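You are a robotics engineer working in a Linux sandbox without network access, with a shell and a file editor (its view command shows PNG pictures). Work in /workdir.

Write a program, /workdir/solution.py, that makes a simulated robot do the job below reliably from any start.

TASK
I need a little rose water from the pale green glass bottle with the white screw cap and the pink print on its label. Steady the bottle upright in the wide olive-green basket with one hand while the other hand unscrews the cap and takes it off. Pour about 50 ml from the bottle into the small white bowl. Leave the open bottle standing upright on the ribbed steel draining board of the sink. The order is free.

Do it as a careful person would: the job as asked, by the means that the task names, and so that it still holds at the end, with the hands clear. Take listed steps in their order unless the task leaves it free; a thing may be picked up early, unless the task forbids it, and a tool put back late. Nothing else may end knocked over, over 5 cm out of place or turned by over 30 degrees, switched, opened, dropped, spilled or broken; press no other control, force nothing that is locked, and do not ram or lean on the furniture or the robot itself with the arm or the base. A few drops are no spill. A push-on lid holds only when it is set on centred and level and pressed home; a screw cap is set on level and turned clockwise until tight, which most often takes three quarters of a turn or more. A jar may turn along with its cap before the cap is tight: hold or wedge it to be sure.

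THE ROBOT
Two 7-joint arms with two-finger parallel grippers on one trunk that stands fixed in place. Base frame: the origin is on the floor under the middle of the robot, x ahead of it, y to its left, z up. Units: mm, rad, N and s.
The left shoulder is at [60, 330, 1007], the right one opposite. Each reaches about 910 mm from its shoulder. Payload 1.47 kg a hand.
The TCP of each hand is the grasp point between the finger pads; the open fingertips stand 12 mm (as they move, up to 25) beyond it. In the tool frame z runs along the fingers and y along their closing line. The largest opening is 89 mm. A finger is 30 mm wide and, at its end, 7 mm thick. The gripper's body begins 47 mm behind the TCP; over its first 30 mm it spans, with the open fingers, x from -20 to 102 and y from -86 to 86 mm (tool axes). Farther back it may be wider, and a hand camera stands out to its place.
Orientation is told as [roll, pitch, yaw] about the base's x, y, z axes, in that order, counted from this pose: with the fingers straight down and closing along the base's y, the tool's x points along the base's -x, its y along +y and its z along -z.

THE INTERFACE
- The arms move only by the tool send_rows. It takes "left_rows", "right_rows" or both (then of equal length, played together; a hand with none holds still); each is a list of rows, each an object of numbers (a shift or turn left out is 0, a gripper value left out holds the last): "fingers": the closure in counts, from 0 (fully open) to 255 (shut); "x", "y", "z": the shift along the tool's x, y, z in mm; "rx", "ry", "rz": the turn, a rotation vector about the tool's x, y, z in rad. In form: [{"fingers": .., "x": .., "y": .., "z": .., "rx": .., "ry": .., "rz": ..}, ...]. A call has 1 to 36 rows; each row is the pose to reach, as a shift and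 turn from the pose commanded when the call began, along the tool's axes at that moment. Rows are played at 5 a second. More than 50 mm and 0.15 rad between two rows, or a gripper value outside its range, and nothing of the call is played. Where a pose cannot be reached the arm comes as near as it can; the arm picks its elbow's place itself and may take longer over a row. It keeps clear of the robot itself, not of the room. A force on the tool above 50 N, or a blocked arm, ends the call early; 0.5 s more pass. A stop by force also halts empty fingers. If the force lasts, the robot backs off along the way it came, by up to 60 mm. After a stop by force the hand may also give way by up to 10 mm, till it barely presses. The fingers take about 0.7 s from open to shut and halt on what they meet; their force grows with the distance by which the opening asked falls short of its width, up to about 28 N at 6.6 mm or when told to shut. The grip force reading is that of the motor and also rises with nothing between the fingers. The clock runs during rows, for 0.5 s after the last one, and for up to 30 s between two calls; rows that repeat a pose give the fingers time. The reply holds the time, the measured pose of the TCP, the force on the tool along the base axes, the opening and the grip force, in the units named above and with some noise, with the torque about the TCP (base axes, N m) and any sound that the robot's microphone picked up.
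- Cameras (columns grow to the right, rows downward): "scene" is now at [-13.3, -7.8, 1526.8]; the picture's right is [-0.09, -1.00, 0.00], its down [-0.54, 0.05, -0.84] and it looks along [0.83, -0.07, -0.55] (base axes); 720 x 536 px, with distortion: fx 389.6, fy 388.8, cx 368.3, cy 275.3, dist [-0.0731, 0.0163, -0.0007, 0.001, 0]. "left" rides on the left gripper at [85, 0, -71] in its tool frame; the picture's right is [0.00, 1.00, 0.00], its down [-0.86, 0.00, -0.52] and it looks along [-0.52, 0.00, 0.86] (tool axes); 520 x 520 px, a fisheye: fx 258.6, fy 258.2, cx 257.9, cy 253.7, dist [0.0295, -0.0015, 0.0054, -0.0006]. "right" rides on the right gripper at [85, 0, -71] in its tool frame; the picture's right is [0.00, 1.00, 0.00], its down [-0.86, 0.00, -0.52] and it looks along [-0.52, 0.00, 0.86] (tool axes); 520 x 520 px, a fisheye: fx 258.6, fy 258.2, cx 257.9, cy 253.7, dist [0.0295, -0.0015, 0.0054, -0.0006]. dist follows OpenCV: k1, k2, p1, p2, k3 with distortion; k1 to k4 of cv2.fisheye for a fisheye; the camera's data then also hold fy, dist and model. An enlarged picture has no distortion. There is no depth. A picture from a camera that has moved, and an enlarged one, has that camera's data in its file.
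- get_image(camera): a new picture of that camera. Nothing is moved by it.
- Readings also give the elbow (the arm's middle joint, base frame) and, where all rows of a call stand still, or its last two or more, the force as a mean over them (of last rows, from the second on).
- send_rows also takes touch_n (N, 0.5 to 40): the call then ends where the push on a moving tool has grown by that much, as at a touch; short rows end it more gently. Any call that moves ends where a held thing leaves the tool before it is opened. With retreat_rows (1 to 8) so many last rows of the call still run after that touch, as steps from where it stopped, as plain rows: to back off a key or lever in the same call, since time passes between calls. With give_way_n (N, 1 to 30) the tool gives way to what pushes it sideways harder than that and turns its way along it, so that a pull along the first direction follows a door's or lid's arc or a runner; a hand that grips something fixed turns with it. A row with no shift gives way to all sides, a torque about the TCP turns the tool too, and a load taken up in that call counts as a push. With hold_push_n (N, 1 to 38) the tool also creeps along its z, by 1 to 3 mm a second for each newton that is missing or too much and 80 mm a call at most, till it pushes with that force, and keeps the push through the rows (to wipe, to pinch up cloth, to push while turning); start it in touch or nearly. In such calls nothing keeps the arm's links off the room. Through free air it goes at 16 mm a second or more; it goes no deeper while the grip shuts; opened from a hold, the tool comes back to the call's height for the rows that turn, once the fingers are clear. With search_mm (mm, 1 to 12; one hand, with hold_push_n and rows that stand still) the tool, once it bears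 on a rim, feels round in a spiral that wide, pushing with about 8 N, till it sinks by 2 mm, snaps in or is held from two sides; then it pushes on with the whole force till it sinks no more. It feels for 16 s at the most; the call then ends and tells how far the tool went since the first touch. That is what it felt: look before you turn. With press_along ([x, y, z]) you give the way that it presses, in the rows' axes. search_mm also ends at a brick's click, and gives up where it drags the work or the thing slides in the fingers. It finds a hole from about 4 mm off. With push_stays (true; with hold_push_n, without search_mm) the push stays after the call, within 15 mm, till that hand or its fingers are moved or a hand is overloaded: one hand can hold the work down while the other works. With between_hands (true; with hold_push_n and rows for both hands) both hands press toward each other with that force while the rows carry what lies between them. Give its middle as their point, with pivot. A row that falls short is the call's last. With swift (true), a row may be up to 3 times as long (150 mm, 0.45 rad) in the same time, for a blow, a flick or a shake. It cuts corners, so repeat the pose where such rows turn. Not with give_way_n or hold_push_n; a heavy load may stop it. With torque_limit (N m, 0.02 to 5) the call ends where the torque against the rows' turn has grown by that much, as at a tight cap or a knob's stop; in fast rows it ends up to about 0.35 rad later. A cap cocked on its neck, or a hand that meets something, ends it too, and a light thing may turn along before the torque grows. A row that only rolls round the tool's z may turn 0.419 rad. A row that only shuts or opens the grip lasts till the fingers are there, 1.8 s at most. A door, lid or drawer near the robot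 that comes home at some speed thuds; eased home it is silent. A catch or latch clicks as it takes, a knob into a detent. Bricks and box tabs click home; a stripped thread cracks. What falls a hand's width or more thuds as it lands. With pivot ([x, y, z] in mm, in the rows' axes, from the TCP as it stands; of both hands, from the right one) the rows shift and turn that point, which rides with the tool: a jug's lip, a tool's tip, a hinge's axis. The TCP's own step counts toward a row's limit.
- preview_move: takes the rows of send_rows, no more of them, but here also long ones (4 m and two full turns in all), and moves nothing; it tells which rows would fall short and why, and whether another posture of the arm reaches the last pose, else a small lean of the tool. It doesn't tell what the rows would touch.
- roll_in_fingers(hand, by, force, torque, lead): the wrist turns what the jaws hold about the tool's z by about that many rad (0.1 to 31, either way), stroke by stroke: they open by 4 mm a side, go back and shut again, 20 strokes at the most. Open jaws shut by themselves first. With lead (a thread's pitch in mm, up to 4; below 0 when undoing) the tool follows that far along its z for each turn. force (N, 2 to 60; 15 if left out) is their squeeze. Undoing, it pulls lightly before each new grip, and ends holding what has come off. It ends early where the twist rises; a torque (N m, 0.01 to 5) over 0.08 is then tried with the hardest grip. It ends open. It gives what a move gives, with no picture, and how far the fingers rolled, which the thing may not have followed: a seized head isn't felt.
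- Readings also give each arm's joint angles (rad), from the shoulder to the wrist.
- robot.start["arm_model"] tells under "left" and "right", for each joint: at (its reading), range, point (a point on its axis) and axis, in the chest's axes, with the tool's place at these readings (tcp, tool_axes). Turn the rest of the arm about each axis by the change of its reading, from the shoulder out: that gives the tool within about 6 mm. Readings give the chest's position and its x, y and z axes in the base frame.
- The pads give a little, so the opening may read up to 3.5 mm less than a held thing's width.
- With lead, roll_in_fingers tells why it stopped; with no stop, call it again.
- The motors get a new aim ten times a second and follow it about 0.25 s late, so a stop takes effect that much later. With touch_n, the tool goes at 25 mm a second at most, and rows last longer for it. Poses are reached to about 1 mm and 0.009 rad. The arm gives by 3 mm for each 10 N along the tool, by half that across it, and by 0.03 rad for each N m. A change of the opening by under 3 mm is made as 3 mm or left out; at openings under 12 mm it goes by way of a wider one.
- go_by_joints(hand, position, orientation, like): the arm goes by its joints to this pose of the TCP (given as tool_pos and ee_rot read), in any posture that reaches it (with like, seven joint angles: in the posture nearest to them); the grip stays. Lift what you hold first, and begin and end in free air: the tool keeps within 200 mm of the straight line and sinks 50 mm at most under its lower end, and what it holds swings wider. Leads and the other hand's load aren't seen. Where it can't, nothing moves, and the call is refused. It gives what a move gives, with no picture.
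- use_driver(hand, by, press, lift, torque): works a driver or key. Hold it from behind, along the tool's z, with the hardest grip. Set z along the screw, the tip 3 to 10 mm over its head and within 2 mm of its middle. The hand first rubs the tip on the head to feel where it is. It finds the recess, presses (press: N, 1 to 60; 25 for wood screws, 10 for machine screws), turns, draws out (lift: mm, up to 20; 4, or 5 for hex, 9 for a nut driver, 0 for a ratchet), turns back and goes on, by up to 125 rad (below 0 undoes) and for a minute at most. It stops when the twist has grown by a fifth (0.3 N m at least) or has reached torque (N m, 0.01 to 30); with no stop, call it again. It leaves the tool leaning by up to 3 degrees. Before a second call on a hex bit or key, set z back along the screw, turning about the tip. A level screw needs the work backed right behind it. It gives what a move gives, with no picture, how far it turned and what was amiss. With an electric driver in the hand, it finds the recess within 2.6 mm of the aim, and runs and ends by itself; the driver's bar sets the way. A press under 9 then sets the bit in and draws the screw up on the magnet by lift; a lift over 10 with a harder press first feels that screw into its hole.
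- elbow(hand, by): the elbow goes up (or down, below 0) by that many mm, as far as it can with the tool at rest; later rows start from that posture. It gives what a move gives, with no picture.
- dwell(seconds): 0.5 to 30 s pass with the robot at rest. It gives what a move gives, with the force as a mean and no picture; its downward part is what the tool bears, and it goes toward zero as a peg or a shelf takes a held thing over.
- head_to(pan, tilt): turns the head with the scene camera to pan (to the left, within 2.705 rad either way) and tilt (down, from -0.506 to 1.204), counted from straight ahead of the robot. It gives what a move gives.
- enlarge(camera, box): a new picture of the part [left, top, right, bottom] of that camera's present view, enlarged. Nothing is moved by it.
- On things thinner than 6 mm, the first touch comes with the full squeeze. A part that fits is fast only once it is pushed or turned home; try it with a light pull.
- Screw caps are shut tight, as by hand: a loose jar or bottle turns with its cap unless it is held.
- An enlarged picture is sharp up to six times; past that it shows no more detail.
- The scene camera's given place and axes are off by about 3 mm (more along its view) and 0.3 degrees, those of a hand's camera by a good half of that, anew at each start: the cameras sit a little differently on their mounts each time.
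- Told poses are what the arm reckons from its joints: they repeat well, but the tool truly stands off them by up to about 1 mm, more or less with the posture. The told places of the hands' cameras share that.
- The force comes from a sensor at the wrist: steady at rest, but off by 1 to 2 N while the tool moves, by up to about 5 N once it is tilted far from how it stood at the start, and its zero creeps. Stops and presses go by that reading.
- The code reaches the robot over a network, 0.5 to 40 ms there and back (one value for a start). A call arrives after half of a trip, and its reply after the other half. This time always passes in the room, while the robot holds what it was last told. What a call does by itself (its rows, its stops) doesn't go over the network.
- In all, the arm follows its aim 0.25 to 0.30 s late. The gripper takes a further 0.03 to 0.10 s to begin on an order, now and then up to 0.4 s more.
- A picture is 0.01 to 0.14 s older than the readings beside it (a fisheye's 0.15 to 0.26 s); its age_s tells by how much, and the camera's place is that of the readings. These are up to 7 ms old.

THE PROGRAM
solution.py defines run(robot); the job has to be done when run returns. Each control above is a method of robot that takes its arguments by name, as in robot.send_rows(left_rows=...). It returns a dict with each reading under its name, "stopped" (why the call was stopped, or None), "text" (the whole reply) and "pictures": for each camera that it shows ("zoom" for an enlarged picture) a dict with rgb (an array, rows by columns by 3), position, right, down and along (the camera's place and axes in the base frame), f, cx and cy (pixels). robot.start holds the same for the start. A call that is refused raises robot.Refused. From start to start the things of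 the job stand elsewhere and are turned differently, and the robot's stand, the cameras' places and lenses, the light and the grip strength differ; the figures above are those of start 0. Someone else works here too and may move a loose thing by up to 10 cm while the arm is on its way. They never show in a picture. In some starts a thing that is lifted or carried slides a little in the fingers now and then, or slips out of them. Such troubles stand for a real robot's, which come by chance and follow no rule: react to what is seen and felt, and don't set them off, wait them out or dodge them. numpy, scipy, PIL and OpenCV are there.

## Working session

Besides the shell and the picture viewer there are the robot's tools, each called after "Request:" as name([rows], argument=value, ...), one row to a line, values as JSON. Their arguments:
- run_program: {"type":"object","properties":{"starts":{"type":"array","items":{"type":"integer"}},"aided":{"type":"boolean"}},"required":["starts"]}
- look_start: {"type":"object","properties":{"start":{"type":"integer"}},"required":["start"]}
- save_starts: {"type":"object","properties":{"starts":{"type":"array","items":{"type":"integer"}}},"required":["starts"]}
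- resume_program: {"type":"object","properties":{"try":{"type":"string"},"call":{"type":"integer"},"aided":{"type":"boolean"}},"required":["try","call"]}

Start 0 reads:
time_s: 0.0
left_tool_pos: [289.6, 136.9, 1312.1]
left_ee_rot: [0.0, 0.0, 0.0]
left_contact_force: [0.0, 0.0, 0.0]
left_wrist_torque: [0.0, 0.0, 0.0]
left_grip_width: 88.8
left_grasp_force: 0.0
left_joint angles: [0.693, -0.237, 0.005, 1.218, 0.002, 2.159, -2.443]
left_elbow: [46.0, 340.9, 1304.1]
right_tool_pos: [347.3, -179.3, 1253.7]
right_ee_rot: [0.0, 0.0, 0.002]
right_contact_force: [0.0, 0.0, 0.0]
right_wrist_torque: [0.0, 0.0, 0.0]
right_grip_width: 88.8
right_grasp_force: 0.1
right_joint angles: [1.293, -0.393, -0.522, 1.499, -0.209, 1.979, -2.424]
right_elbow: [65.9, -405.0, 1295.1]
chest position: [-0.0, 0.0, 1007.0]
chest axes: [[1.0, -0.0002, 0.0], [0.0002, 1.0, 0.0], [0.0, 0.0, 1.0]]
head pan, tilt: [-0.087, 0.578]
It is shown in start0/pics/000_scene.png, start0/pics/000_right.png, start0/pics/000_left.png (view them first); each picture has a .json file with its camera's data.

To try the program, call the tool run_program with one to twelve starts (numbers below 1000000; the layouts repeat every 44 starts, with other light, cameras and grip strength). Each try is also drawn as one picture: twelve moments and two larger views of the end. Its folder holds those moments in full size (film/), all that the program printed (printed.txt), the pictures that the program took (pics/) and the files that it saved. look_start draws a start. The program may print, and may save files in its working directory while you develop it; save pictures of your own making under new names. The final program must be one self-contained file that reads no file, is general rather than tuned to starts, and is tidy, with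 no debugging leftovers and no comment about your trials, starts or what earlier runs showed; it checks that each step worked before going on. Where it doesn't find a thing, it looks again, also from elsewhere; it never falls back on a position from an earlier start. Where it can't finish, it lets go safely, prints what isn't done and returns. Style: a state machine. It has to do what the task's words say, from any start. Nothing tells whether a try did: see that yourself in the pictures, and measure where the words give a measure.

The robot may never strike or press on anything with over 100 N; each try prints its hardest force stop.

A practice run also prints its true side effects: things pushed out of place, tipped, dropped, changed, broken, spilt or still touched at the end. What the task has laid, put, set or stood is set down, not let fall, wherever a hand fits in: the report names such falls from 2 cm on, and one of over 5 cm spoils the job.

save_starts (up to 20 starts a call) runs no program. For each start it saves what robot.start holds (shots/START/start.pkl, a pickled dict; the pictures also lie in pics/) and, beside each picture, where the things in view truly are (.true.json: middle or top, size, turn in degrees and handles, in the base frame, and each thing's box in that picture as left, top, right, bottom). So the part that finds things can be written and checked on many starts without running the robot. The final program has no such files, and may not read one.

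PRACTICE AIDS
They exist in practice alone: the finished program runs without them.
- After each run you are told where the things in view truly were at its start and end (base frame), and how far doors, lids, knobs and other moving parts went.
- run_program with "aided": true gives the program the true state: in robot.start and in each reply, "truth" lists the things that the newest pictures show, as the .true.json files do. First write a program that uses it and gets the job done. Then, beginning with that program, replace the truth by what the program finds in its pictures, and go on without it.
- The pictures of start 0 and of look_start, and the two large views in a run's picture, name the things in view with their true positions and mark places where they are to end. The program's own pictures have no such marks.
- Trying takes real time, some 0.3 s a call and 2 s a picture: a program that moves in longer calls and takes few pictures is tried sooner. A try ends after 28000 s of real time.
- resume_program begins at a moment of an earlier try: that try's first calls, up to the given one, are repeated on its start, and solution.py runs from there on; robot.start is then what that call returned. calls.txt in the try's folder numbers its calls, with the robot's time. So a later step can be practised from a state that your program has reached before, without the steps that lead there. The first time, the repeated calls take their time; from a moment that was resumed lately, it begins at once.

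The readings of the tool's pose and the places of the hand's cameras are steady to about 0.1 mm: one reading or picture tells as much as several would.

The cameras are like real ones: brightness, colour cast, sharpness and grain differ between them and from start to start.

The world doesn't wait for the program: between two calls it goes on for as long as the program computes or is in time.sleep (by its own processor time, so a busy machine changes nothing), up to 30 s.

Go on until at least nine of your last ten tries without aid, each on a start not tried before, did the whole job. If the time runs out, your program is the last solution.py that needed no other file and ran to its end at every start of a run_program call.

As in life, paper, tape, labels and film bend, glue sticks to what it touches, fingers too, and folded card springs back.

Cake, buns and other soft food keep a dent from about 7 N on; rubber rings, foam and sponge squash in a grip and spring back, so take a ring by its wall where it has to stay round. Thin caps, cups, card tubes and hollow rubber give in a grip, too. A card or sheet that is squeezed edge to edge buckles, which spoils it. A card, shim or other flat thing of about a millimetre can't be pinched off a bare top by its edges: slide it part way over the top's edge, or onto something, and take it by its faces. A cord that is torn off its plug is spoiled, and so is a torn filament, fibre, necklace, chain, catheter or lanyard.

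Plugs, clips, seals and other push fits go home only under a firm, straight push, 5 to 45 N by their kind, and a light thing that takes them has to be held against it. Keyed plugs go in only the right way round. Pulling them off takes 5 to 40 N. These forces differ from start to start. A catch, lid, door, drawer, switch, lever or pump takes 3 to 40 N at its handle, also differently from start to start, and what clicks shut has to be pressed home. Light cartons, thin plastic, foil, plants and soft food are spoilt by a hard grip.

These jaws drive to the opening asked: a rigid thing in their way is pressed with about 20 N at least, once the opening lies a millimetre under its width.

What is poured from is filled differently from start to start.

```bash
cd /workdir; ls -laR . | head -60; cat start0/pics/*.json; nproc; free -g; python3 -c "import cv2, scipy, numpy; print(cv2.__version__, scipy.__version__, numpy.__version__)"; pip list 2>/dev/null
```

```text
.:
total 16
drwxr-xr-x  4 agent agent 4096 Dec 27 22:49 .
drwxr-xr-x 22 root  root  4096 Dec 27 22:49 ..
drwxr-xr-x  2 agent agent 4096 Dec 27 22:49 pics
drwxr-xr-x  3 agent agent 4096 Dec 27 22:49 start0

./pics:
total 8
drwxr-xr-x 2 agent agent 4096 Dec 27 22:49 .
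drwxr-xr-x 4 agent agent 4096 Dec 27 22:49 ..

./start0:
total 12
drwxr-xr-x 3 agent agent 4096 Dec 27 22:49 .
drwxr-xr-x 4 agent agent 4096 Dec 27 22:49 ..
drwxr-xr-x 2 agent agent 4096 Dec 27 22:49 pics

./start0/pics:
total 1304
drwxr-xr-x 2 agent agent   4096 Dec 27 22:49 .
drwxr-xr-x 3 agent agent   4096 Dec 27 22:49 ..
-rw-r--r-- 1 agent agent    270 Jan  1  1970 000_left.json
-rw-r--r-- 1 agent agent 354063 Jan  1  1970 000_left.png
-rw-r--r-- 1 agent agent    270 Jan  1  1970 000_right.json
-rw-r--r-- 1 agent agent 401374 Jan  1  1970 000_right.png
-rw-r--r-- 1 agent agent    273 Jan  1  1970 000_scene.json
-rw-r--r-- 1 agent agent 553294 Jan  1  1970 000_scene.png
{"position": [204.2, 137.4, 1382.5], "right": [0.0004, 1.0, -0.0004], "down": [0.8553, -0.0002, 0.518], "along": [0.518, -0.0006, -0.8553], "f": 258.6, "cx": 257.9, "cy": 253.7, "fy": 258.2, "dist": [0.0295, -0.0015, 0.0054, -0.0006], "model": "fisheye", "age_s": 0.189}{"position": [263.3, -179.8, 1324.4], "right": [-0.0026, 1.0, 0.0008], "down": [0.8558, 0.0019, 0.5174], "along": [0.5174, 0.002, -0.8558], "f": 258.6, "cx": 257.9, "cy": 253.7, "fy": 258.2, "dist": [0.0295, -0.0015, 0.0054, -0.0006], "model": "fisheye", "age_s": 0.195}{"position": [-13.3, -7.8, 1526.8], "right": [-0.0882, -0.9961, 0.0], "down": [-0.544, 0.0481, -0.8377], "along": [0.8344, -0.0739, -0.5461], "f": 389.6, "cx": 368.3, "cy": 275.3, "fy": 388.8, "dist": [-0.0731, 0.0163, -0.0007, 0.001, 0], "model": "radial", "age_s": 0.046}2
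               total        used        free      shared  buff/cache   available
Mem:               3           0           3           0           0           3
Swap:              0           0           0
4.12.0 1.16.1 2.3.5
```

View /workdir/start0/pics/000_scene.png

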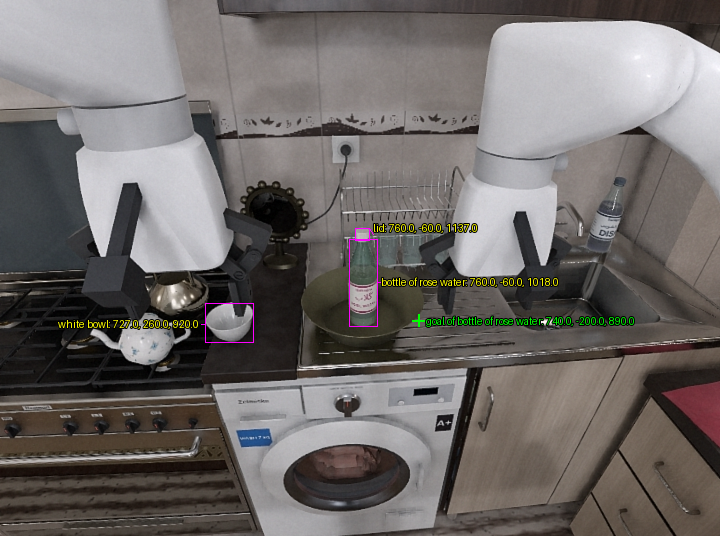

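View /workdir/start0/pics/000_right.png

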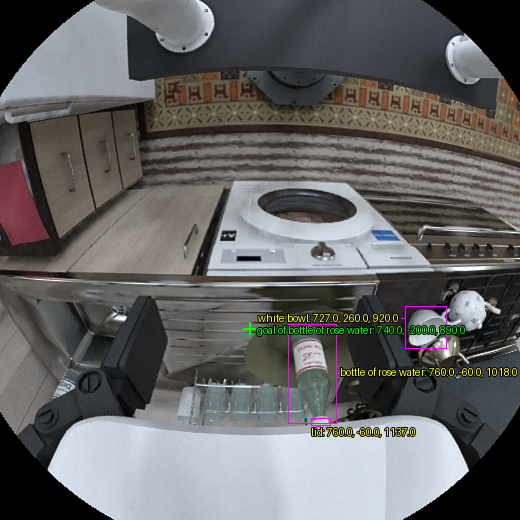

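View /workdir/start0/pics/000_left.png

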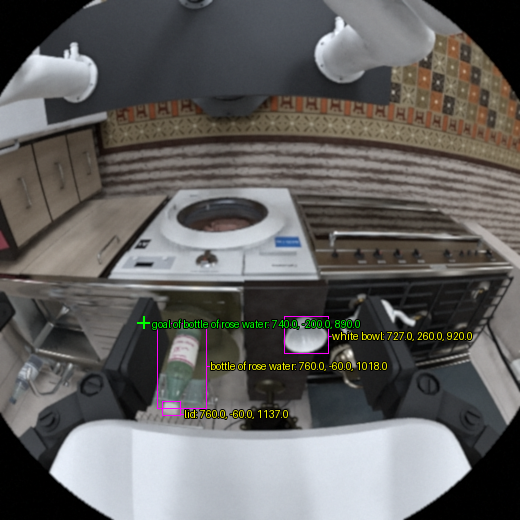

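Request:
save_starts(starts=[0,1,2,3,4,5,6,7,8,9,10,11,12,13,14,15,16,17,18,19])

```text
shots/0: start.pkl, pics/000_scene.true.json, pics/000_right.true.json, pics/000_left.true.json
shots/1: start.pkl, pics/000_scene.true.json, pics/000_right.true.json, pics/000_left.true.json
shots/2: start.pkl, pics/000_scene.true.json, pics/000_right.true.json, pics/000_left.true.json
shots/3: start.pkl, pics/000_scene.true.json, pics/000_right.true.json, pics/000_left.true.json
shots/4: start.pkl, pics/000_scene.true.json, pics/000_right.true.json, pics/000_left.true.json
shots/5: start.pkl, pics/000_scene.true.json, pics/000_right.true.json, pics/000_left.true.json
shots/6: start.pkl, pics/000_scene.true.json, pics/000_right.true.json, pics/000_left.true.json
shots/7: start.pkl, pics/000_scene.true.json, pics/000_right.true.json, pics/000_left.true.json
shots/8: start.pkl, pics/000_scene.true.json, pics/000_right.true.json, pics/000_left.true.json
shots/9: start.pkl, pics/000_scene.true.json, pics/000_right.true.json, pics/000_left.true.json
shots/10: start.pkl, pics/000_scene.true.json, pics/000_right.true.json, pics/000_left.true.json
shots/11: start.pkl, pics/000_scene.true.json, pics/000_right.true.json, pics/000_left.true.json
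shots/12: start.pkl, pics/000_scene.true.json, pics/000_right.true.json, pics/000_left.true.json
shots/13: start.pkl, pics/000_scene.true.json, pics/000_right.true.json, pics/000_left.true.json
shots/14: start.pkl, pics/000_scene.true.json, pics/000_right.true.json, pics/000_left.true.json
shots/15: start.pkl, pics/000_scene.true.json, pics/000_right.true.json, pics/000_left.true.json
shots/16: start.pkl, pics/000_scene.true.json, pics/000_right.true.json, pics/000_left.true.json
shots/17: start.pkl, pics/000_scene.true.json, pics/000_right.true.json, pics/000_left.true.json
shots/18: start.pkl, pics/000_scene.true.json, pics/000_right.true.json, pics/000_left.true.json
shots/19: start.pkl, pics/000_scene.true.json, pics/000_right.true.json, pics/000_left.true.json
```

Request:
look_start(start=1)

```text
time_s: 0.0
left_tool_pos: [303.2, 104.3, 1254.0]
left_ee_rot: [0.0, 0.0, 0.0]
left_contact_force: [0.0, 0.0, 0.0]
left_wrist_torque: [0.0, 0.0, 0.0]
left_grip_width: 88.8
left_grasp_force: 0.0
left_joint angles: [0.691, -0.293, 0.042, 1.487, 0.012, 1.948, -2.407]
left_elbow: [32.0, 350.0, 1303.0]
right_tool_pos: [349.0, -178.2, 1253.3]
right_ee_rot: [-0.002, 0.001, -0.002]
right_contact_force: [0.0, 0.0, 0.0]
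right_wrist_torque: [0.0, 0.0, 0.0]
right_grip_width: 88.8
right_grasp_force: 0.0
right_joint angles: [1.292, -0.384, -0.525, 1.496, -0.206, 1.977, -2.424]
right_elbow: [65.9, -402.2, 1295.9]
chest position: [-0.2, 0.0, 1007.1]
chest axes: [[1.0, -0.0002, 0.0], [0.0002, 1.0, 0.0], [0.0, 0.0, 1.0]]
head pan, tilt: [0.133, 0.773]
pictures: runs/002_start1/pics/000_scene.png, runs/002_start1/pics/000_right.png, runs/002_start1/pics/000_left.png
```

Request:
save_starts(starts=[20,21,22,23,24,25,26,27,28,29,30,31])

```text
shots/20: start.pkl, pics/000_scene.true.json, pics/000_right.true.json, pics/000_left.true.json
shots/21: start.pkl, pics/000_scene.true.json, pics/000_right.true.json, pics/000_left.true.json
shots/22: start.pkl, pics/000_scene.true.json, pics/000_right.true.json, pics/000_left.true.json
shots/23: start.pkl, pics/000_scene.true.json, pics/000_right.true.json, pics/000_left.true.json
shots/24: start.pkl, pics/000_scene.true.json, pics/000_right.true.json, pics/000_left.true.json
shots/25: start.pkl, pics/000_scene.true.json, pics/000_right.true.json, pics/000_left.true.json
shots/26: start.pkl, pics/000_scene.true.json, pics/000_right.true.json, pics/000_left.true.json
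shots/27: start.pkl, pics/000_scene.true.json, pics/000_right.true.json, pics/000_left.true.json
shots/28: start.pkl, pics/000_scene.true.json, pics/000_right.true.json, pics/000_left.true.json
shots/29: start.pkl, pics/000_scene.true.json, pics/000_right.true.json, pics/000_left.true.json
shots/30: start.pkl, pics/000_scene.true.json, pics/000_right.true.json, pics/000_left.true.json
shots/31: start.pkl, pics/000_scene.true.json, pics/000_right.true.json, pics/000_left.true.json
```

```bash
cd /workdir; ls shots/0 shots/0/pics; cat shots/0/pics/000_scene.true.json; echo; python3 -c "
import pickle,pprint
d=pickle.load(open('shots/0/start.pkl','rb'))
for k,v in d.items():
    if k=='pictures':
        for c,p in v.items(): print(c,{a:(b if a!='rgb' else b.shape) for a,b in p.items()})
    else: print(k,repr(v))
"
```

```text
shots/0:
pics
start.pkl

shots/0/pics:
000_left.json
000_left.png
000_left.true.json
000_right.json
000_right.png
000_right.true.json
000_scene.json
000_scene.png
000_scene.true.json
{"time_s": 0.0, "things": [{"name": "bottle of rose water", "centre": [760.0, -60.0, 1018.0], "size": [68.0, 68.0, 248.0], "yaw": -90.0, "tilt": 0, "foot_top_z": [894.0, 1142.0], "box": [349, 239, 377, 326]}, {"name": "white bowl", "centre": [727.0, 260.0, 920.0], "size": [110.0, 95.0, 61.0], "yaw": 134.0, "tilt": 0, "foot_top_z": [890.0, 951.0], "box": [205, 303, 253, 342]}, {"name": "draining board", "top": [740.0, -200.0, 890.0], "size": [400.0, 200.0], "yaw": -90.0}, {"name": "lid", "centre": [760.0, -60.0, 1137.0], "size": [32.0, 32.0, 16.0], "yaw": -90.0, "tilt": 0, "foot_top_z": [1129.0, 1145.0], "box": [355, 228, 369, 240]}]}
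stopped None
text 'time_s: 0.0\nleft_tool_pos: [289.6, 136.9, 1312.1]\nleft_ee_rot: [0.0, 0.0, 0.0]\nleft_contact_force: [0.0, 0.0, 0.0]\nleft_wrist_torque: [0.0, 0.0, 0.0]\nleft_grip_width: 88.8\nleft_grasp_force: 0.0\nleft_joint angles: [0.693, -0.237, 0.005, 1.218, 0.002, 2.159, -2.443]\nleft_elbow: [46.0, 340.9, 1304.1]\nright_tool_pos: [347.3, -179.3, 1253.7]\nright_ee_rot: [0.0, 0.0, 0.002]\nright_contact_force: [0.0, 0.0, 0.0]\nright_wrist_torque: [0.0, 0.0, 0.0]\nright_grip_width: 88.8\nright_grasp_force: 0.1\nright_joint angles: [1.293, -0.393, -0.522, 1.499, -0.209, 1.979, -2.424]\nright_elbow: [65.9, -405.0, 1295.1]\nchest position: [-0.0, 0.0, 1007.0]\nchest axes: [[1.0, -0.0002, 0.0], [0.0002, 1.0, 0.0], [0.0, 0.0, 1.0]]\nhead pan, tilt: [-0.087, 0.578]'
time_s 0.0
left_tool_pos [289.6, 136.9, 1312.1]
left_ee_rot [0.0, 0.0, 0.0]
left_contact_force [0.0, 0.0, 0.0]
left_wrist_torque [0.0, 0.0, 0.0]
left_grip_width 88.8
left_grasp_force 0.0
left_joint angles [0.693, -0.237, 0.005, 1.218, 0.002, 2.159, -2.443]
left_elbow [46.0, 340.9, 1304.1]
right_tool_pos [347.3, -179.3, 1253.7]
right_ee_rot [0.0, 0.0, 0.002]
right_contact_force [0.0, 0.0, 0.0]
right_wrist_torque [0.0, 0.0, 0.0]
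right_grip_width 88.8
right_grasp_force 0.1
right_joint angles [1.293, -0.393, -0.522, 1.499, -0.209, 1.979, -2.424]
right_elbow [65.9, -405.0, 1295.1]
chest position [-0.0, 0.0, 1007.0]
chest axes [[1.0, -0.0002, 0.0], [0.0002, 1.0, 0.0], [0.0, 0.0, 1.0]]
head pan, tilt [-0.087, 0.578]
scene {'position': array([ -13.3,   -7.8, 1526.8]), 'right': array([-0.0882, -0.9961,  0.    ]), 'down': array([-0.544 ,  0.0481, -0.8377]), 'along': array([ 0.8344, -0.0739, -0.5461]), 'f': 389.6, 'cx': 368.3, 'cy': 275.3, 'fy': 388.8, 'dist': array([-0.0731,  0.0163, -0.0007,  0.001 ,  0.    ]), 'model': 'radial', 'age_s': 0.046, 'rgb': (536, 720, 3)}
right {'position': array([ 263.3, -179.8, 1324.4]), 'right': array([-2.6e-03,  1.0e+00,  8.0e-04]), 'down': array([0.8558, 0.0019, 0.5174]), 'along': array([ 0.5174,  0.002 , -0.8558]), 'f': 258.6, 'cx': 257.9, 'cy': 253.7, 'fy': 258.2, 'dist': array([ 0.0295, -0.0015,  0.0054, -0.0006]), 'model': 'fisheye', 'age_s': 0.195, 'rgb': (520, 520, 3)}
left {'position': array([ 204.2,  137.4, 1382.5]), 'right': array([ 4.e-04,  1.e+00, -4.e-04]), 'down': array([ 8.553e-01, -2.000e-04,  5.180e-01]), 'along': array([ 5.180e-01, -6.000e-04, -8.553e-01]), 'f': 258.6, 'cx': 257.9, 'cy': 253.7, 'fy': 258.2, 'dist': array([ 0.0295, -0.0015,  0.0054, -0.0006]), 'model': 'fisheye', 'age_s': 0.189, 'rgb': (520, 520, 3)}
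arm_model {'left': {'at': [0.69272, -0.23684, 0.00454, 1.21859, 0.0014, 2.1595, -2.44398], 'range': [[-3.05433, 3.05433], [-2.02458, 2.05949], [-3.05433, 3.05433], [-0.05236, 3.15905], [-3.05433, 3.05433], [-1.65806, 3.10669], [-3.05433, 3.05433]], 'point': [[60.0, 330.0, 0.0], [60.0, 330.0, 0.0], [7.1, 373.9, 284.8], [46.2, 341.1, 297.1], [231.4, 185.7, 551.9], [231.4, 185.7, 551.9], [289.6, 136.8, 454.9]], 'axis': [[0.0, 0.0, -1.0], [0.6386, 0.7695, 0.0], [0.1805, -0.1498, -0.9721], [0.642, 0.7667, 0.0011], [-0.6371, 0.5343, -0.5555], [0.6427, 0.7662, -0.0001], [-0.0001, 0.0003, 1.0]], 'slides': [False, False, False, False, False, False, False], 'tcp': [289.7, 136.8, 305.1], 'tool_axes': [[-1.0, 0.0004, -0.0001], [0.0004, 1.0, -0.0003], [0.0001, -0.0003, -1.0]]}, 'right': {'at': [1.29277, -0.39305, -0.52238, 1.49941, -0.20874, 1.97903, -2.42391], 'range': [[-3.05433, 3.05433], [-2.02458, 2.05949], [-3.05433, 3.05433], [-0.05236, 3.15905], [-3.05433, 3.05433], [-1.65806, 3.10669], [-3.05433, 3.05433]], 'point': [[60.0, -330.0, 0.0], [60.0, -330.0, 0.0], [29.2, -437.9, 270.7], [65.9, -404.7, 288.1], [290.3, -229.5, 493.6], [290.3, -229.5, 493.6], [347.4, -179.3, 396.6]], 'axis': [[0.0, 0.0, 1.0], [-0.9616, 0.2745, 0.0], [-0.1052, -0.3683, 0.9237], [-0.7068, 0.6811, 0.1911], [0.6903, 0.605, 0.3969], [-0.6594, 0.7518, 0.0009], [-0.0007, 0.0006, -1.0]], 'slides': [False, False, False, False, False, False, False], 'tcp': [347.3, -179.2, 246.8], 'tool_axes': [[-1.0, -0.0023, 0.0007], [-0.0023, 1.0, 0.0006], [-0.0007, 0.0006, -1.0]]}}
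```

View /workdir/runs/002_start1/pics/000_scene.png

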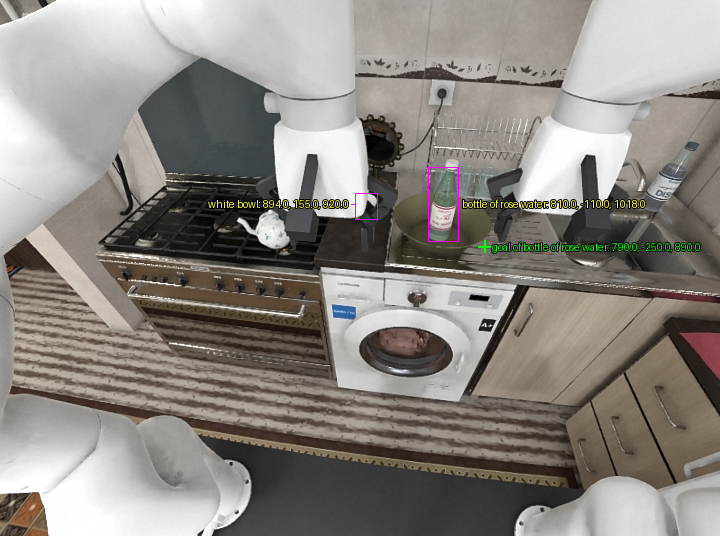

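```bash
cd /workdir; cat > tab.py <<'E'
import json,pickle,glob,os
import numpy as np
for s in range(44):
    if not os.path.exists(f'shots/{s}'): continue
    th={}
    for c in ['scene','left','right']:
        for t in json.load(open(f'shots/{s}/pics/000_{c}.true.json'))['things']: th[t['name']]=t
    d=pickle.load(open(f'shots/{s}/start.pkl','rb'))
    print(s,' | '.join(f"{k[:6]} {v.get('centre',v.get('top'))} {v['size']} y{v['yaw']}" for k,v in sorted(th.items())))
    print('      ',d['left_tool_pos'],d['right_tool_pos'],d['head pan, tilt'],d['pictures']['scene']['f'],d['pictures']['scene']['position'])
E
python3 tab.py
python3 -c "
from PIL import Image
for g in range(4):
    im=Image.new('RGB',(720*3,536*3))
    for i in range(9):
        s=g*9+i
        try: im.paste(Image.open(f'shots/{s}/pics/000_scene.png'),(720*(i%3),536*(i//3)))
        except: pass
    im.save(f'pics/m{g}.png')
"
```

```text
0 bottle [760.0, -60.0, 1018.0] [68.0, 68.0, 248.0] y-90.0 | draini [740.0, -200.0, 890.0] [400.0, 200.0] y-90.0 | lid [760.0, -60.0, 1137.0] [32.0, 32.0, 16.0] y-90.0 | white  [727.0, 260.0, 920.0] [110.0, 95.0, 61.0] y134.0
       [289.6, 136.9, 1312.1] [347.3, -179.3, 1253.7] [-0.087, 0.578] 389.6 [ -13.3   -7.8 1526.8]
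1 bottle [810.0, -110.0, 1018.0] [68.0, 68.0, 248.0] y-90.0 | draini [790.0, -250.0, 890.0] [400.0, 200.0] y-90.0 | white  [894.0, 155.0, 920.0] [110.0, 95.0, 61.0] y152.0
       [303.2, 104.3, 1254.0] [349.0, -178.2, 1253.3] [0.133, 0.773] 313.0 [ -20.8   10.8 1510.1]
2 bottle [760.0, -60.0, 1018.0] [68.0, 68.0, 248.0] y-90.0 | draini [740.0, -200.0, 890.0] [400.0, 200.0] y-90.0 | white  [798.0, 231.0, 920.0] [110.0, 95.0, 61.0] y129.0
       [301.6, 107.9, 1284.9] [299.9, -112.7, 1303.5] [-0.04, 0.698] 336.0 [ -17.1   -3.4 1516.2]
3 bottle [710.0, -60.0, 1018.0] [68.0, 68.0, 248.0] y-90.0 | draini [690.0, -200.0, 890.0] [400.0, 200.0] y-90.0 | lid [710.0, -60.0, 1137.0] [32.0, 32.0, 16.0] y-90.0 | white  [852.0, 247.0, 920.0] [110.0, 95.0, 61.0] y-99.0
       [363.5, 146.5, 1253.9] [359.5, -155.3, 1254.0] [0.04, 0.583] 409.2 [ -13.2    3.6 1526.3]
4 bottle [810.0, -60.0, 1018.0] [68.0, 68.0, 248.0] y-90.0 | draini [790.0, -200.0, 890.0] [400.0, 200.0] y-90.0 | white  [949.0, 206.0, 920.0] [110.0, 95.0, 61.0] y104.0
       [363.3, 145.9, 1254.1] [284.5, -147.6, 1280.4] [-0.141, 0.443] 306.2 [ -10.9  -13.  1539. ]
5 bottle [710.0, -60.0, 1018.0] [68.0, 68.0, 248.0] y-90.0 | draini [690.0, -200.0, 890.0] [400.0, 200.0] y-90.0 | lid [710.0, -60.0, 1137.0] [32.0, 32.0, 16.0] y-90.0 | white  [645.0, 272.0, 920.0] [110.0, 95.0, 61.0] y91.0
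       [352.0, 171.7, 1253.7] [286.9, -143.1, 1301.7] [-0.094, 0.611] 350.4 [ -14.4   -8.3 1523.8]
6 bottle [710.0, -10.0, 1018.0] [68.0, 68.0, 248.0] y-90.0 | draini [690.0, -150.0, 890.0] [400.0, 200.0] y-90.0 | lid [710.0, -10.0, 1137.0] [32.0, 32.0, 16.0] y-90.0 | white  [879.0, 236.0, 920.0] [110.0, 95.0, 61.0] y-15.0
       [282.0, 151.5, 1300.1] [354.0, -166.5, 1254.1] [-0.103, 0.461] 325.5 [ -10.8   -9.5 1537.3]
7 bottle [760.0, -60.0, 1018.0] [68.0, 68.0, 248.0] y-90.0 | draini [740.0, -200.0, 890.0] [400.0, 200.0] y-90.0 | lid [760.0, -60.0, 1137.0] [32.0, 32.0, 16.0] y-90.0 | white  [876.0, 196.0, 920.0] [110.0, 95.0, 61.0] y140.0
       [306.9, 93.0, 1254.4] [357.6, -160.6, 1254.2] [-0.284, 0.719] 358.6 [ -21.2  -23.7 1514.6]
8 bottle [760.0, -60.0, 1018.0] [68.0, 68.0, 248.0] y-90.0 | draini [740.0, -200.0, 890.0] [400.0, 200.0] y-90.0 | white  [917.0, 244.0, 920.0] [110.0, 95.0, 61.0] y-174.0
       [302.9, 104.0, 1253.2] [292.6, -130.4, 1306.7] [-0.18, 0.478] 366.4 [ -12.1  -16.3 1535.7]
9 bottle [810.0, -110.0, 1018.0] [68.0, 68.0, 248.0] y-90.0 | draini [790.0, -250.0, 890.0] [400.0, 200.0] y-90.0 | white  [699.0, 150.0, 920.0] [110.0, 95.0, 61.0] y16.0
       [304.8, 97.8, 1253.9] [330.9, -209.2, 1253.8] [0.012, 0.59] 321.6 [-1.3300e+01  1.1000e+00  1.5257e+03]
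10 bottle [810.0, -60.0, 1018.0] [68.0, 68.0, 248.0] y-90.0 | draini [790.0, -200.0, 890.0] [400.0, 200.0] y-90.0 | white  [832.0, 250.0, 920.0] [110.0, 95.0, 61.0] y106.0
       [355.7, 163.6, 1254.0] [362.8, -147.3, 1254.0] [0.051, 0.714] 355.5 [ -17.7    4.2 1515. ]
11 bottle [760.0, -110.0, 1018.0] [68.0, 68.0, 248.0] y-90.0 | draini [740.0, -250.0, 890.0] [400.0, 200.0] y-90.0 | white  [861.0, 166.0, 920.0] [110.0, 95.0, 61.0] y-80.0
       [302.3, 105.9, 1304.9] [280.4, -155.4, 1296.8] [-0.031, 0.782] 319.5 [ -20.5   -2.5 1509.3]
12 bottle [760.0, -60.0, 1018.0] [68.0, 68.0, 248.0] y-90.0 | draini [740.0, -200.0, 890.0] [400.0, 200.0] y-90.0 | lid [760.0, -60.0, 1137.0] [32.0, 32.0, 16.0] y-90.0 | white  [848.0, 186.0, 920.0] [110.0, 95.0, 61.0] y83.0
       [294.6, 126.6, 1308.2] [350.1, -175.6, 1254.0] [-0.094, 0.716] 405.3 [ -18.1   -8.  1514.8]
13 bottle [760.0, -10.0, 1018.0] [68.0, 68.0, 248.0] y-90.0 | draini [740.0, -150.0, 890.0] [400.0, 200.0] y-90.0 | white  [728.0, 315.0, 920.0] [110.0, 95.0, 61.0] y3.0
       [348.7, 178.2, 1254.6] [307.7, -89.5, 1254.0] [-0.065, 0.606] 383.6 [ -14.    -5.7 1524.3]
14 bottle [760.0, -110.0, 1018.0] [68.0, 68.0, 248.0] y-90.0 | draini [740.0, -250.0, 890.0] [400.0, 200.0] y-90.0 | white  [770.0, 170.0, 920.0] [110.0, 95.0, 61.0] y-122.0
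       [313.2, 69.1, 1253.7] [321.3, -223.4, 1253.8] [-0.166, 0.716] 321.5 [ -18.9  -14.  1514.8]
15 bottle [760.0, -110.0, 1018.0] [68.0, 68.0, 248.0] y-90.0 | draini [740.0, -250.0, 890.0] [400.0, 200.0] y-90.0 | lid [760.0, -110.0, 1137.0] [32.0, 32.0, 16.0] y-90.0 | white  [789.0, 187.0, 920.0] [110.0, 95.0, 61.0] y-47.0
       [301.2, 108.4, 1253.7] [338.0, -197.3, 1254.1] [0.089, 0.668] 324.8 [ -16.2    7.7 1518.9]
16 bottle [710.0, -60.0, 1018.0] [68.0, 68.0, 248.0] y-90.0 | draini [690.0, -200.0, 890.0] [400.0, 200.0] y-90.0 | lid [710.0, -60.0, 1137.0] [32.0, 32.0, 16.0] y-90.0 | white  [634.0, 230.0, 920.0] [110.0, 95.0, 61.0] y-27.0
       [355.1, 163.9, 1254.1] [345.2, -183.8, 1276.1] [-0.241, 0.555] 310.2 [ -14.9  -21.4 1528.9]
17 bottle [760.0, -110.0, 1018.0] [68.0, 68.0, 248.0] y-90.0 | draini [740.0, -250.0, 890.0] [400.0, 200.0] y-90.0 | lid [760.0, -110.0, 1137.0] [32.0, 32.0, 16.0] y-90.0 | white  [782.0, 149.0, 920.0] [110.0, 95.0, 61.0] y-49.0
       [303.1, 103.5, 1254.1] [340.5, -193.8, 1253.4] [-0.279, 0.705] 371.7 [ -20.5  -23.4 1515.8]
18 bottle [810.0, -60.0, 1018.0] [68.0, 68.0, 248.0] y-90.0 | draini [790.0, -200.0, 890.0] [400.0, 200.0] y-90.0 | white  [716.0, 218.0, 920.0] [110.0, 95.0, 61.0] y-78.0
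       [306.0, 95.0, 1253.3] [336.2, -200.2, 1253.8] [-0.183, 0.663] 408.1 [ -17.1  -15.8 1519.4]
19 bottle [710.0, -110.0, 1018.0] [68.0, 68.0, 248.0] y-90.0 | draini [690.0, -250.0, 890.0] [400.0, 200.0] y-90.0 | white  [602.0, 160.0, 920.0] [110.0, 95.0, 61.0] y121.0
       [308.4, 88.4, 1254.3] [265.6, -178.0, 1303.5] [-0.288, 0.66] 358.7 [ -19.2  -24.6 1519.6]
20 bottle [760.0, -110.0, 1018.0] [68.0, 68.0, 248.0] y-90.0 | draini [740.0, -250.0, 890.0] [400.0, 200.0] y-90.0 | white  [866.0, 138.0, 920.0] [110.0, 95.0, 61.0] y50.0
       [311.4, 75.2, 1253.5] [282.8, -150.8, 1310.5] [-0.155, 0.483] 318.6 [ -11.8  -14.2 1535.4]
21 bottle [760.0, -60.0, 1018.0] [68.0, 68.0, 248.0] y-90.0 | draini [740.0, -200.0, 890.0] [400.0, 200.0] y-90.0 | white  [683.0, 204.0, 920.0] [110.0, 95.0, 61.0] y-154.0
       [307.5, 90.4, 1254.2] [340.7, -194.3, 1276.4] [-0.122, 0.703] 315.6 [ -17.8  -10.3 1515.8]
22 bottle [710.0, -60.0, 1018.0] [68.0, 68.0, 248.0] y-90.0 | draini [690.0, -200.0, 890.0] [400.0, 200.0] y-90.0 | lid [710.0, -60.0, 1137.0] [32.0, 32.0, 16.0] y-90.0 | white  [647.0, 183.0, 920.0] [110.0, 95.0, 61.0] y58.0
       [307.9, 87.5, 1253.7] [295.0, -125.1, 1287.4] [-0.223, 0.719] 368.0 [ -19.9  -18.7 1514.5]
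23 bottle [810.0, -60.0, 1018.0] [68.0, 68.0, 248.0] y-90.0 | draini [790.0, -200.0, 890.0] [400.0, 200.0] y-90.0 | white  [739.0, 247.0, 920.0] [110.0, 95.0, 61.0] y-85.0
       [365.2, 141.6, 1253.7] [366.8, -136.5, 1253.9] [-0.03, 0.658] 340.8 [ -15.6   -2.6 1519.8]
24 bottle [810.0, -10.0, 1018.0] [68.0, 68.0, 248.0] y-90.0 | draini [790.0, -150.0, 890.0] [400.0, 200.0] y-90.0 | white  [705.0, 238.0, 920.0] [110.0, 95.0, 61.0] y-83.0
       [286.7, 143.1, 1304.9] [305.8, -95.4, 1254.0] [0.077, 0.525] 410.7 [ -11.9    6.9 1531.4]
25 bottle [810.0, -10.0, 1018.0] [68.0, 68.0, 248.0] y-90.0 | draini [790.0, -150.0, 890.0] [400.0, 200.0] y-90.0 | white  [707.0, 311.0, 920.0] [110.0, 95.0, 61.0] y-59.0
       [341.1, 192.4, 1254.2] [303.2, -104.1, 1302.5] [-0.098, 0.709] 359.5 [ -17.8   -8.2 1515.5]
26 bottle [760.0, -10.0, 1018.0] [68.0, 68.0, 248.0] y-90.0 | draini [740.0, -150.0, 890.0] [400.0, 200.0] y-90.0 | white  [798.0, 224.0, 920.0] [110.0, 95.0, 61.0] y60.0
       [304.7, 98.1, 1254.1] [306.1, -94.1, 1287.8] [-0.033, 0.552] 366.3 [ -12.3   -3.  1529. ]
27 bottle [710.0, -60.0, 1018.0] [68.0, 68.0, 248.0] y-90.0 | draini [690.0, -200.0, 890.0] [400.0, 200.0] y-90.0 | lid [710.0, -60.0, 1137.0] [32.0, 32.0, 16.0] y-90.0 | white  [674.0, 180.0, 920.0] [110.0, 95.0, 61.0] y40.0
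       [355.7, 163.6, 1254.3] [298.2, -117.2, 1295.1] [0.068, 0.531] 351.1 [ -11.9    6.1 1531. ]
28 bottle [760.0, -60.0, 1018.0] [68.0, 68.0, 248.0] y-90.0 | draini [740.0, -200.0, 890.0] [400.0, 200.0] y-90.0 | lid [760.0, -60.0, 1137.0] [32.0, 32.0, 16.0] y-90.0 | white  [929.0, 257.0, 920.0] [110.0, 95.0, 61.0] y177.0
       [297.5, 118.8, 1283.8] [366.5, -137.3, 1253.8] [-0.171, 0.67] 396.8 [ -17.3  -14.6 1518.6]
29 bottle [810.0, -60.0, 1018.0] [68.0, 68.0, 248.0] y-90.0 | draini [790.0, -200.0, 890.0] [400.0, 200.0] y-90.0 | white  [916.0, 240.0, 920.0] [110.0, 95.0, 61.0] y43.0
       [352.9, 170.5, 1254.0] [300.9, -109.7, 1294.9] [0.009, 0.616] 351.9 [-1.4200e+01  8.0000e-01  1.5234e+03]
30 bottle [760.0, -110.0, 1018.0] [68.0, 68.0, 248.0] y-90.0 | draini [740.0, -250.0, 890.0] [400.0, 200.0] y-90.0 | white  [826.0, 155.0, 920.0] [110.0, 95.0, 61.0] y108.0
       [306.1, 94.0, 1253.9] [333.0, -205.6, 1254.2] [-0.099, 0.574] 361.0 [ -13.3   -8.8 1527.1]
31 bottle [760.0, -110.0, 1018.0] [68.0, 68.0, 248.0] y-90.0 | draini [740.0, -250.0, 890.0] [400.0, 200.0] y-90.0 | lid [760.0, -110.0, 1137.0] [32.0, 32.0, 16.0] y-90.0 | white  [757.0, 192.0, 920.0] [110.0, 95.0, 61.0] y158.0
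       [301.2, 108.0, 1254.0] [349.0, -177.5, 1254.0] [-0.192, 0.576] 346.5 [ -14.5  -16.9 1527.1]
```

View /workdir/pics/m0.png

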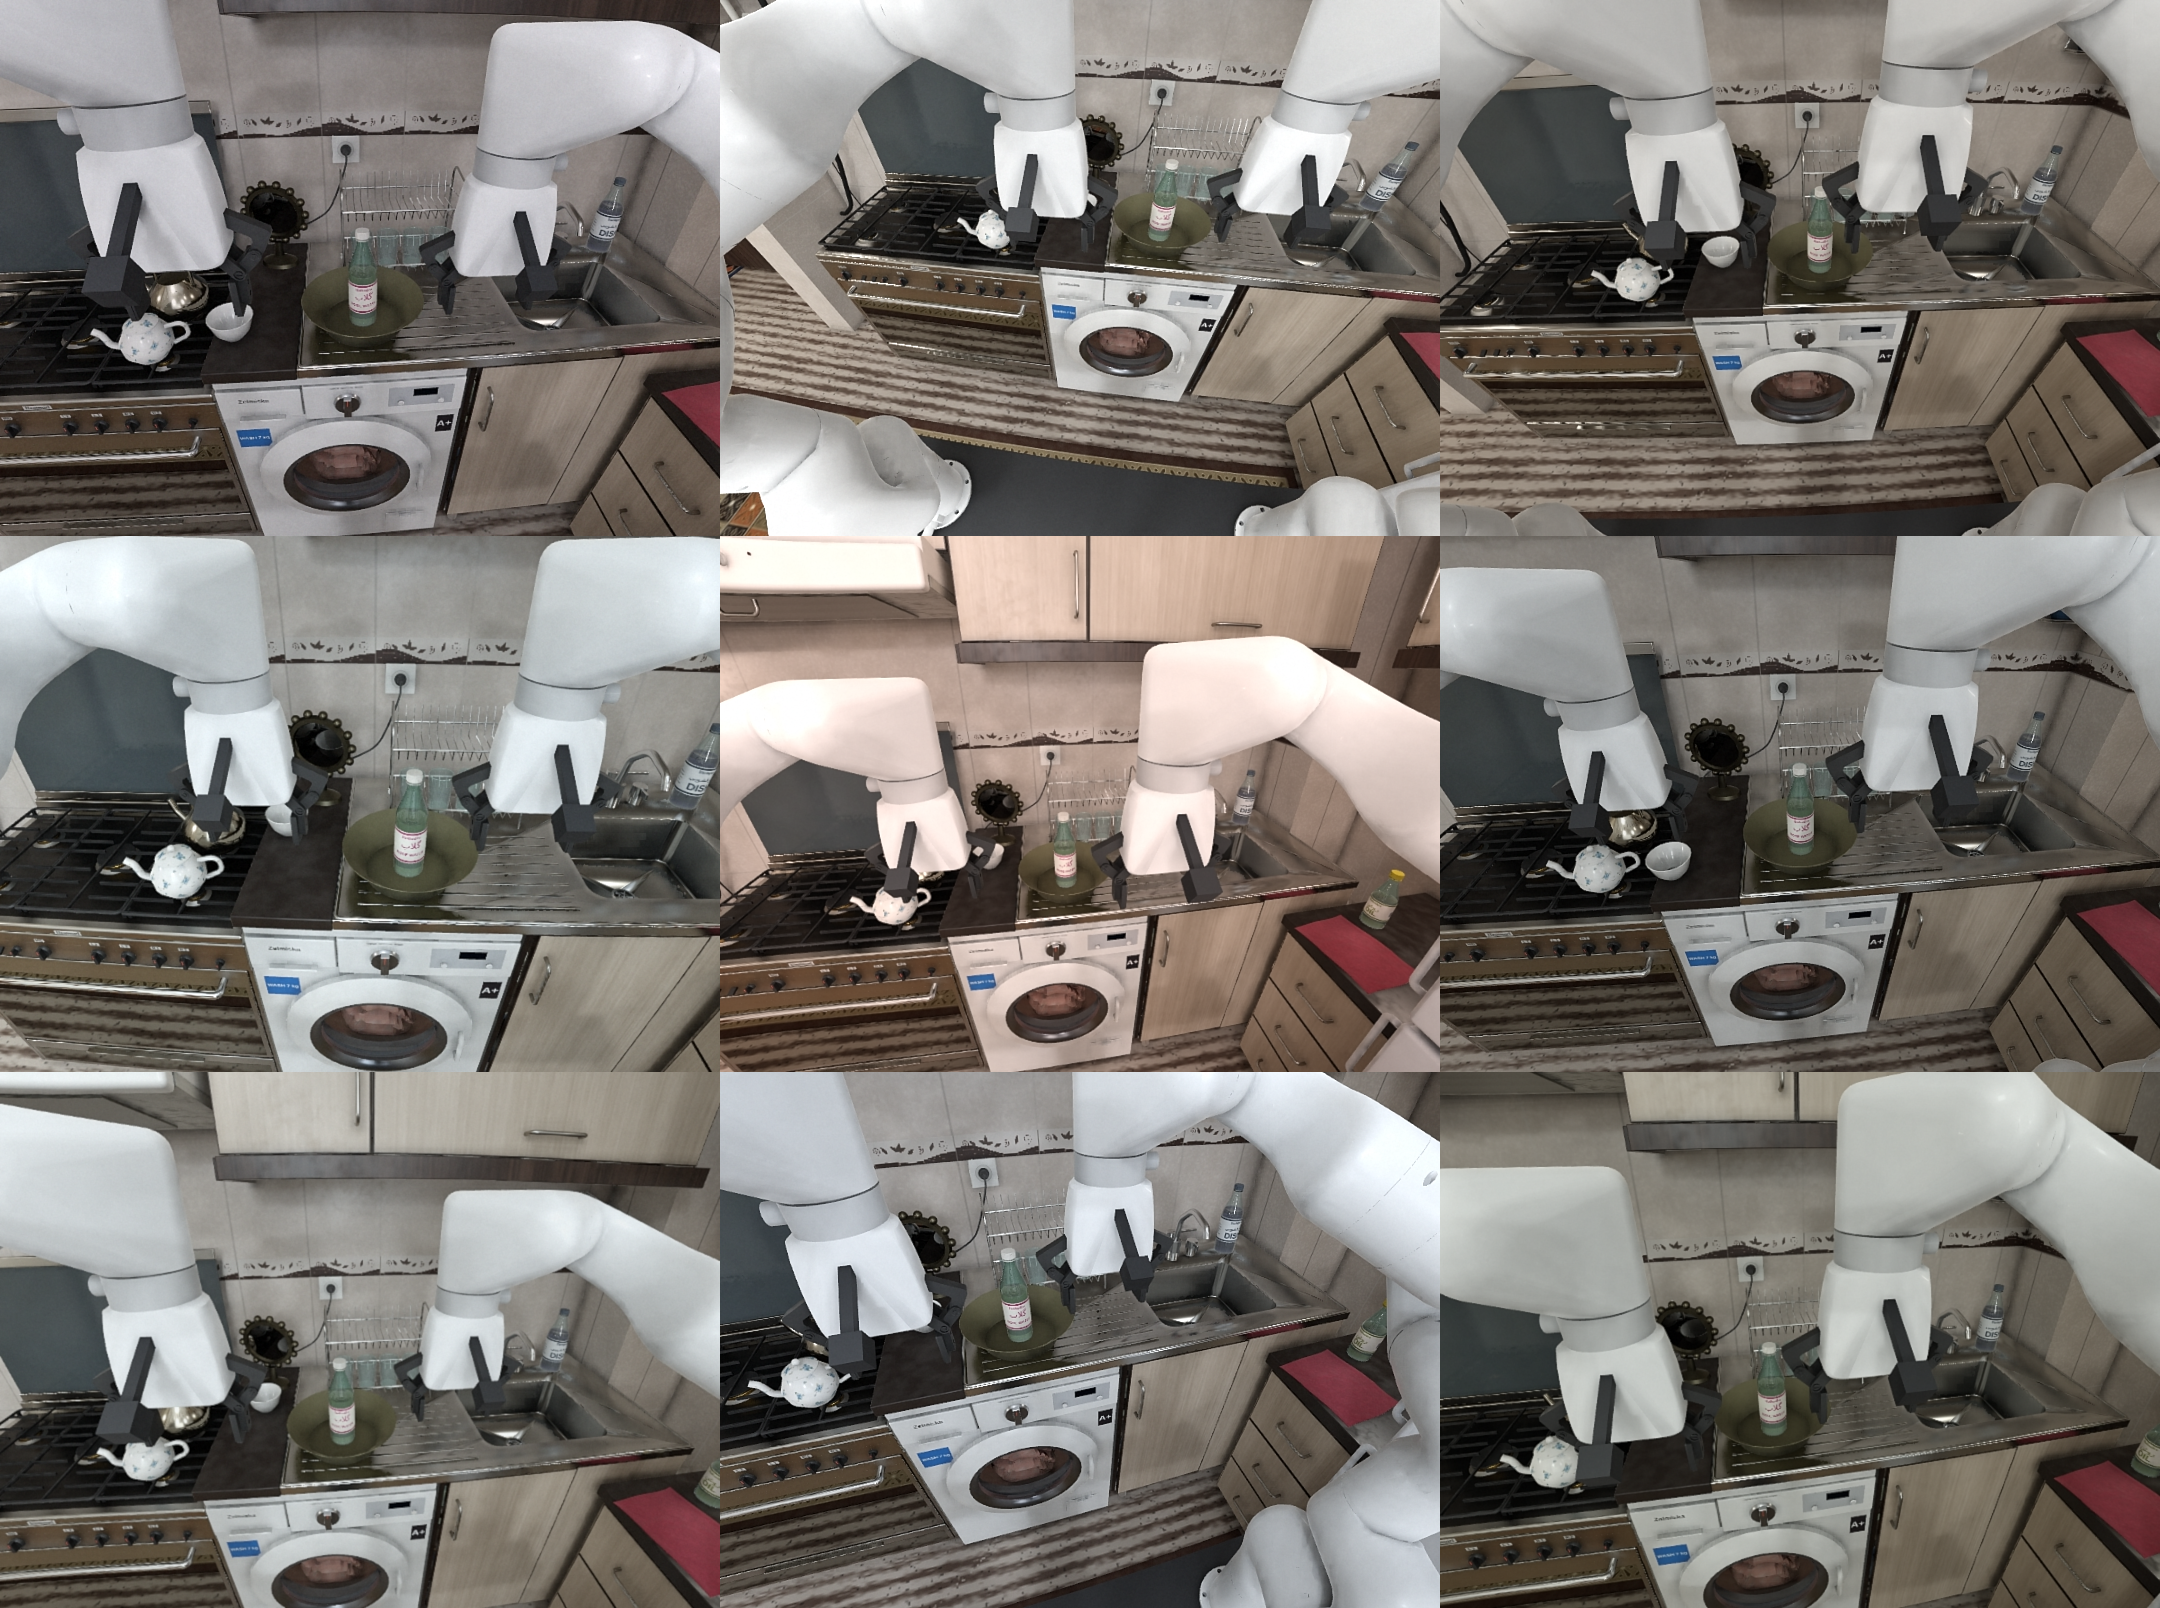

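```bash
mkdir -p /workdir/dev; cd /workdir; cat > dev/lib.py <<'E'
import numpy as np, cv2, pickle, time
from scipy.spatial.transform import Rotation as Rot
np.set_printoptions(precision=3, suppress=True, linewidth=160)
DOWN = np.diag([-1.0, 1.0, -1.0])
Z = np.array([0, 0, 1.0])
def unit(v):
    v = np.asarray(v, float); return v / np.linalg.norm(v)
def turn(v): return Rot.from_rotvec(v).as_matrix()
def rotvec(R): return Rot.from_matrix(R).as_rotvec()
def from_rpy(a): return Rot.from_euler('xyz', a).as_matrix() @ DOWN
def to_rpy(R):
    import warnings
    with warnings.catch_warnings():
        warnings.simplefilter('ignore')
        return Rot.from_matrix(R @ DOWN).as_euler('xyz')
def side(yaw, dip):
    """camera up; fingers point along yaw, dipped by dip (deg)"""
    y, d = np.radians(yaw), np.radians(dip)
    z = np.array([np.cos(y) * np.cos(d), np.sin(y) * np.cos(d), -np.sin(d)])
    yy = np.array([np.sin(y), -np.cos(y), 0])
    return np.column_stack([np.cross(yy, z), yy, z])
class Arm:
    def __init__(s, start, hand):
        m = start['arm_model'][hand]
        s.at = np.array(m['at']); s.rng = np.array(m['range'])
        c = np.array(start['chest position'], float)
        s.pt = np.array(m['point']) + c; s.ax = np.array([unit(a) for a in m['axis']])
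        s.tcp = np.array(m['tcp']) + c; s.R = Rot.from_matrix(np.array(m['tool_axes']).T).as_matrix()
    def fk(s, q):
        R = np.eye(3); t = np.zeros(3); P = []; A = []
        Rs = Rot.from_rotvec(s.ax * (q - s.at)[:, None]).as_matrix()
        for i in range(7):
            P.append(R @ s.pt[i] + t); A.append(R @ s.ax[i])
            t = R @ (s.pt[i] - Rs[i] @ s.pt[i]) + t; R = R @ Rs[i]
        return R @ s.tcp + t, R @ s.R, np.array(P), np.array(A)
    def ik(s, p, R, q, n=100, pull=None):
        q = np.array(q, float)
        for k in range(n):
            pp, RR, P, A = s.fk(q)
            e = np.r_[(p - pp) / 300, rotvec(R @ RR.T)]
            if np.linalg.norm(e) < 3e-4 and (pull is None or k > 30): return q, True
            J = np.vstack([np.cross(A, pp - P).T / 300, A.T])
            Ji = J.T @ np.linalg.inv(J @ J.T + 1e-3 * np.eye(6))
            d = Ji @ e
            if pull is not None and k <= 30: d += (np.eye(7) - np.linalg.pinv(J) @ J) @ (pull - q) * 0.3
            d *= min(1, 0.3 / (np.abs(d).max() + 1e-9))
            q = np.clip(q + d, s.rng[:, 0] + 0.03, s.rng[:, 1] - 0.03)
        return q, False
E
cat > dev/k1.py <<'E'
from lib import *
st=pickle.load(open('../shots/0/start.pkl','rb'))
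L,Rr=Arm(st,'left'),Arm(st,'right')
for a in (L,Rr):
    p,R,P,A=a.fk(np.zeros(7)); print(p,R,P,A,sep='\n')
rng=np.random.default_rng(0)
def reach(a,p,R):
    for t in range(12):
        q,ok=a.ik(p,R,rng.uniform(a.rng[:,0],a.rng[:,1]),60)
        if ok: return q
for b in [(710,-110),(810,-10),(810,-110)]:
    print(b)
    for dip in (0,15,30,45,60,75,90):
        print(dip,[y for y in range(-60,110,10) if reach(Rr,np.array([*b,1140.]),side(y,dip)) is not None])
E
cd dev; python3 k1.py
```

```text
[ -40.937  329.864 1889.362]
[[-1. -0.  0.]
 [ 0. -1. -0.]
 [ 0. -0.  1.]]
[[  60.     330.    1007.   ]
 [  60.     330.    1007.   ]
 [  59.999  329.999 1299.979]
 [ 112.496  329.968 1299.961]
 [  34.951  329.988 1642.537]
 [  34.951  329.988 1642.537]
 [ -41.032  329.932 1739.562]]
[[ 0.  0. -1.]
 [-0.  1.  0.]
 [-0. -0. -1.]
 [-0.  1.  0.]
 [-0.  0. -1.]
 [ 0.  1.  0.]
 [-0.  0. -1.]]
[ -40.994 -329.987 1889.28 ]
[[-1. -0.  0.]
 [ 0. -1.  0.]
 [ 0.  0.  1.]]
[[  60.    -330.    1007.   ]
 [  60.    -330.    1007.   ]
 [  60.027 -330.001 1300.035]
 [ 112.485 -330.007 1300.021]
 [  35.011 -329.995 1642.48 ]
 [  35.011 -329.995 1642.48 ]
 [ -41.018 -329.984 1739.48 ]]
[[ 0.  0.  1.]
 [ 0.  1.  0.]
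 [-0.  0.  1.]
 [ 0.  1. -0.]
 [ 0.  0.  1.]
 [ 0.  1. -0.]
 [ 0.  0.  1.]]
(710, -110)
0 [-60, -50, -40, -30, -20, -10, 0, 10, 20, 30, 40, 50, 60, 70, 80, 90, 100]
15 [-60, -50, -40, -30, -20, -10, 0, 10, 20, 30, 40, 50, 60, 70, 80, 90, 100]
30 [-50, -40, -30, -20, -10, 0, 10, 20, 30, 40, 50, 60, 70, 80, 90]
45 [-50, -40, -30, -20, -10, 0, 10, 20, 30, 40, 50, 60, 70, 80, 90]
60 [-40, -30, -20, -10, 0, 10, 20, 30, 40, 50, 60, 70]
75 []
90 []
(810, -10)
0 [-30, -20, -10, 0, 10, 20, 30, 40, 50, 60, 70]
15 [-20, -10, 0, 10, 20, 30, 40, 50, 60, 70]
30 [-10, 0, 10, 20, 30, 40, 50, 60]
45 [10, 20, 30, 40]
60 []
75 []
90 []
(810, -110)
0 [-40, -30, -20, -10, 0, 10, 20, 30, 40, 50, 60, 70, 80]
15 [-40, -30, -20, -10, 0, 10, 20, 30, 40, 50, 60, 70]
30 [-30, -20, -10, 0, 10, 20, 30, 40, 50, 60, 70]
45 [-20, -10, 0, 10, 20, 30, 40, 50]
60 []
75 []
90 []
```

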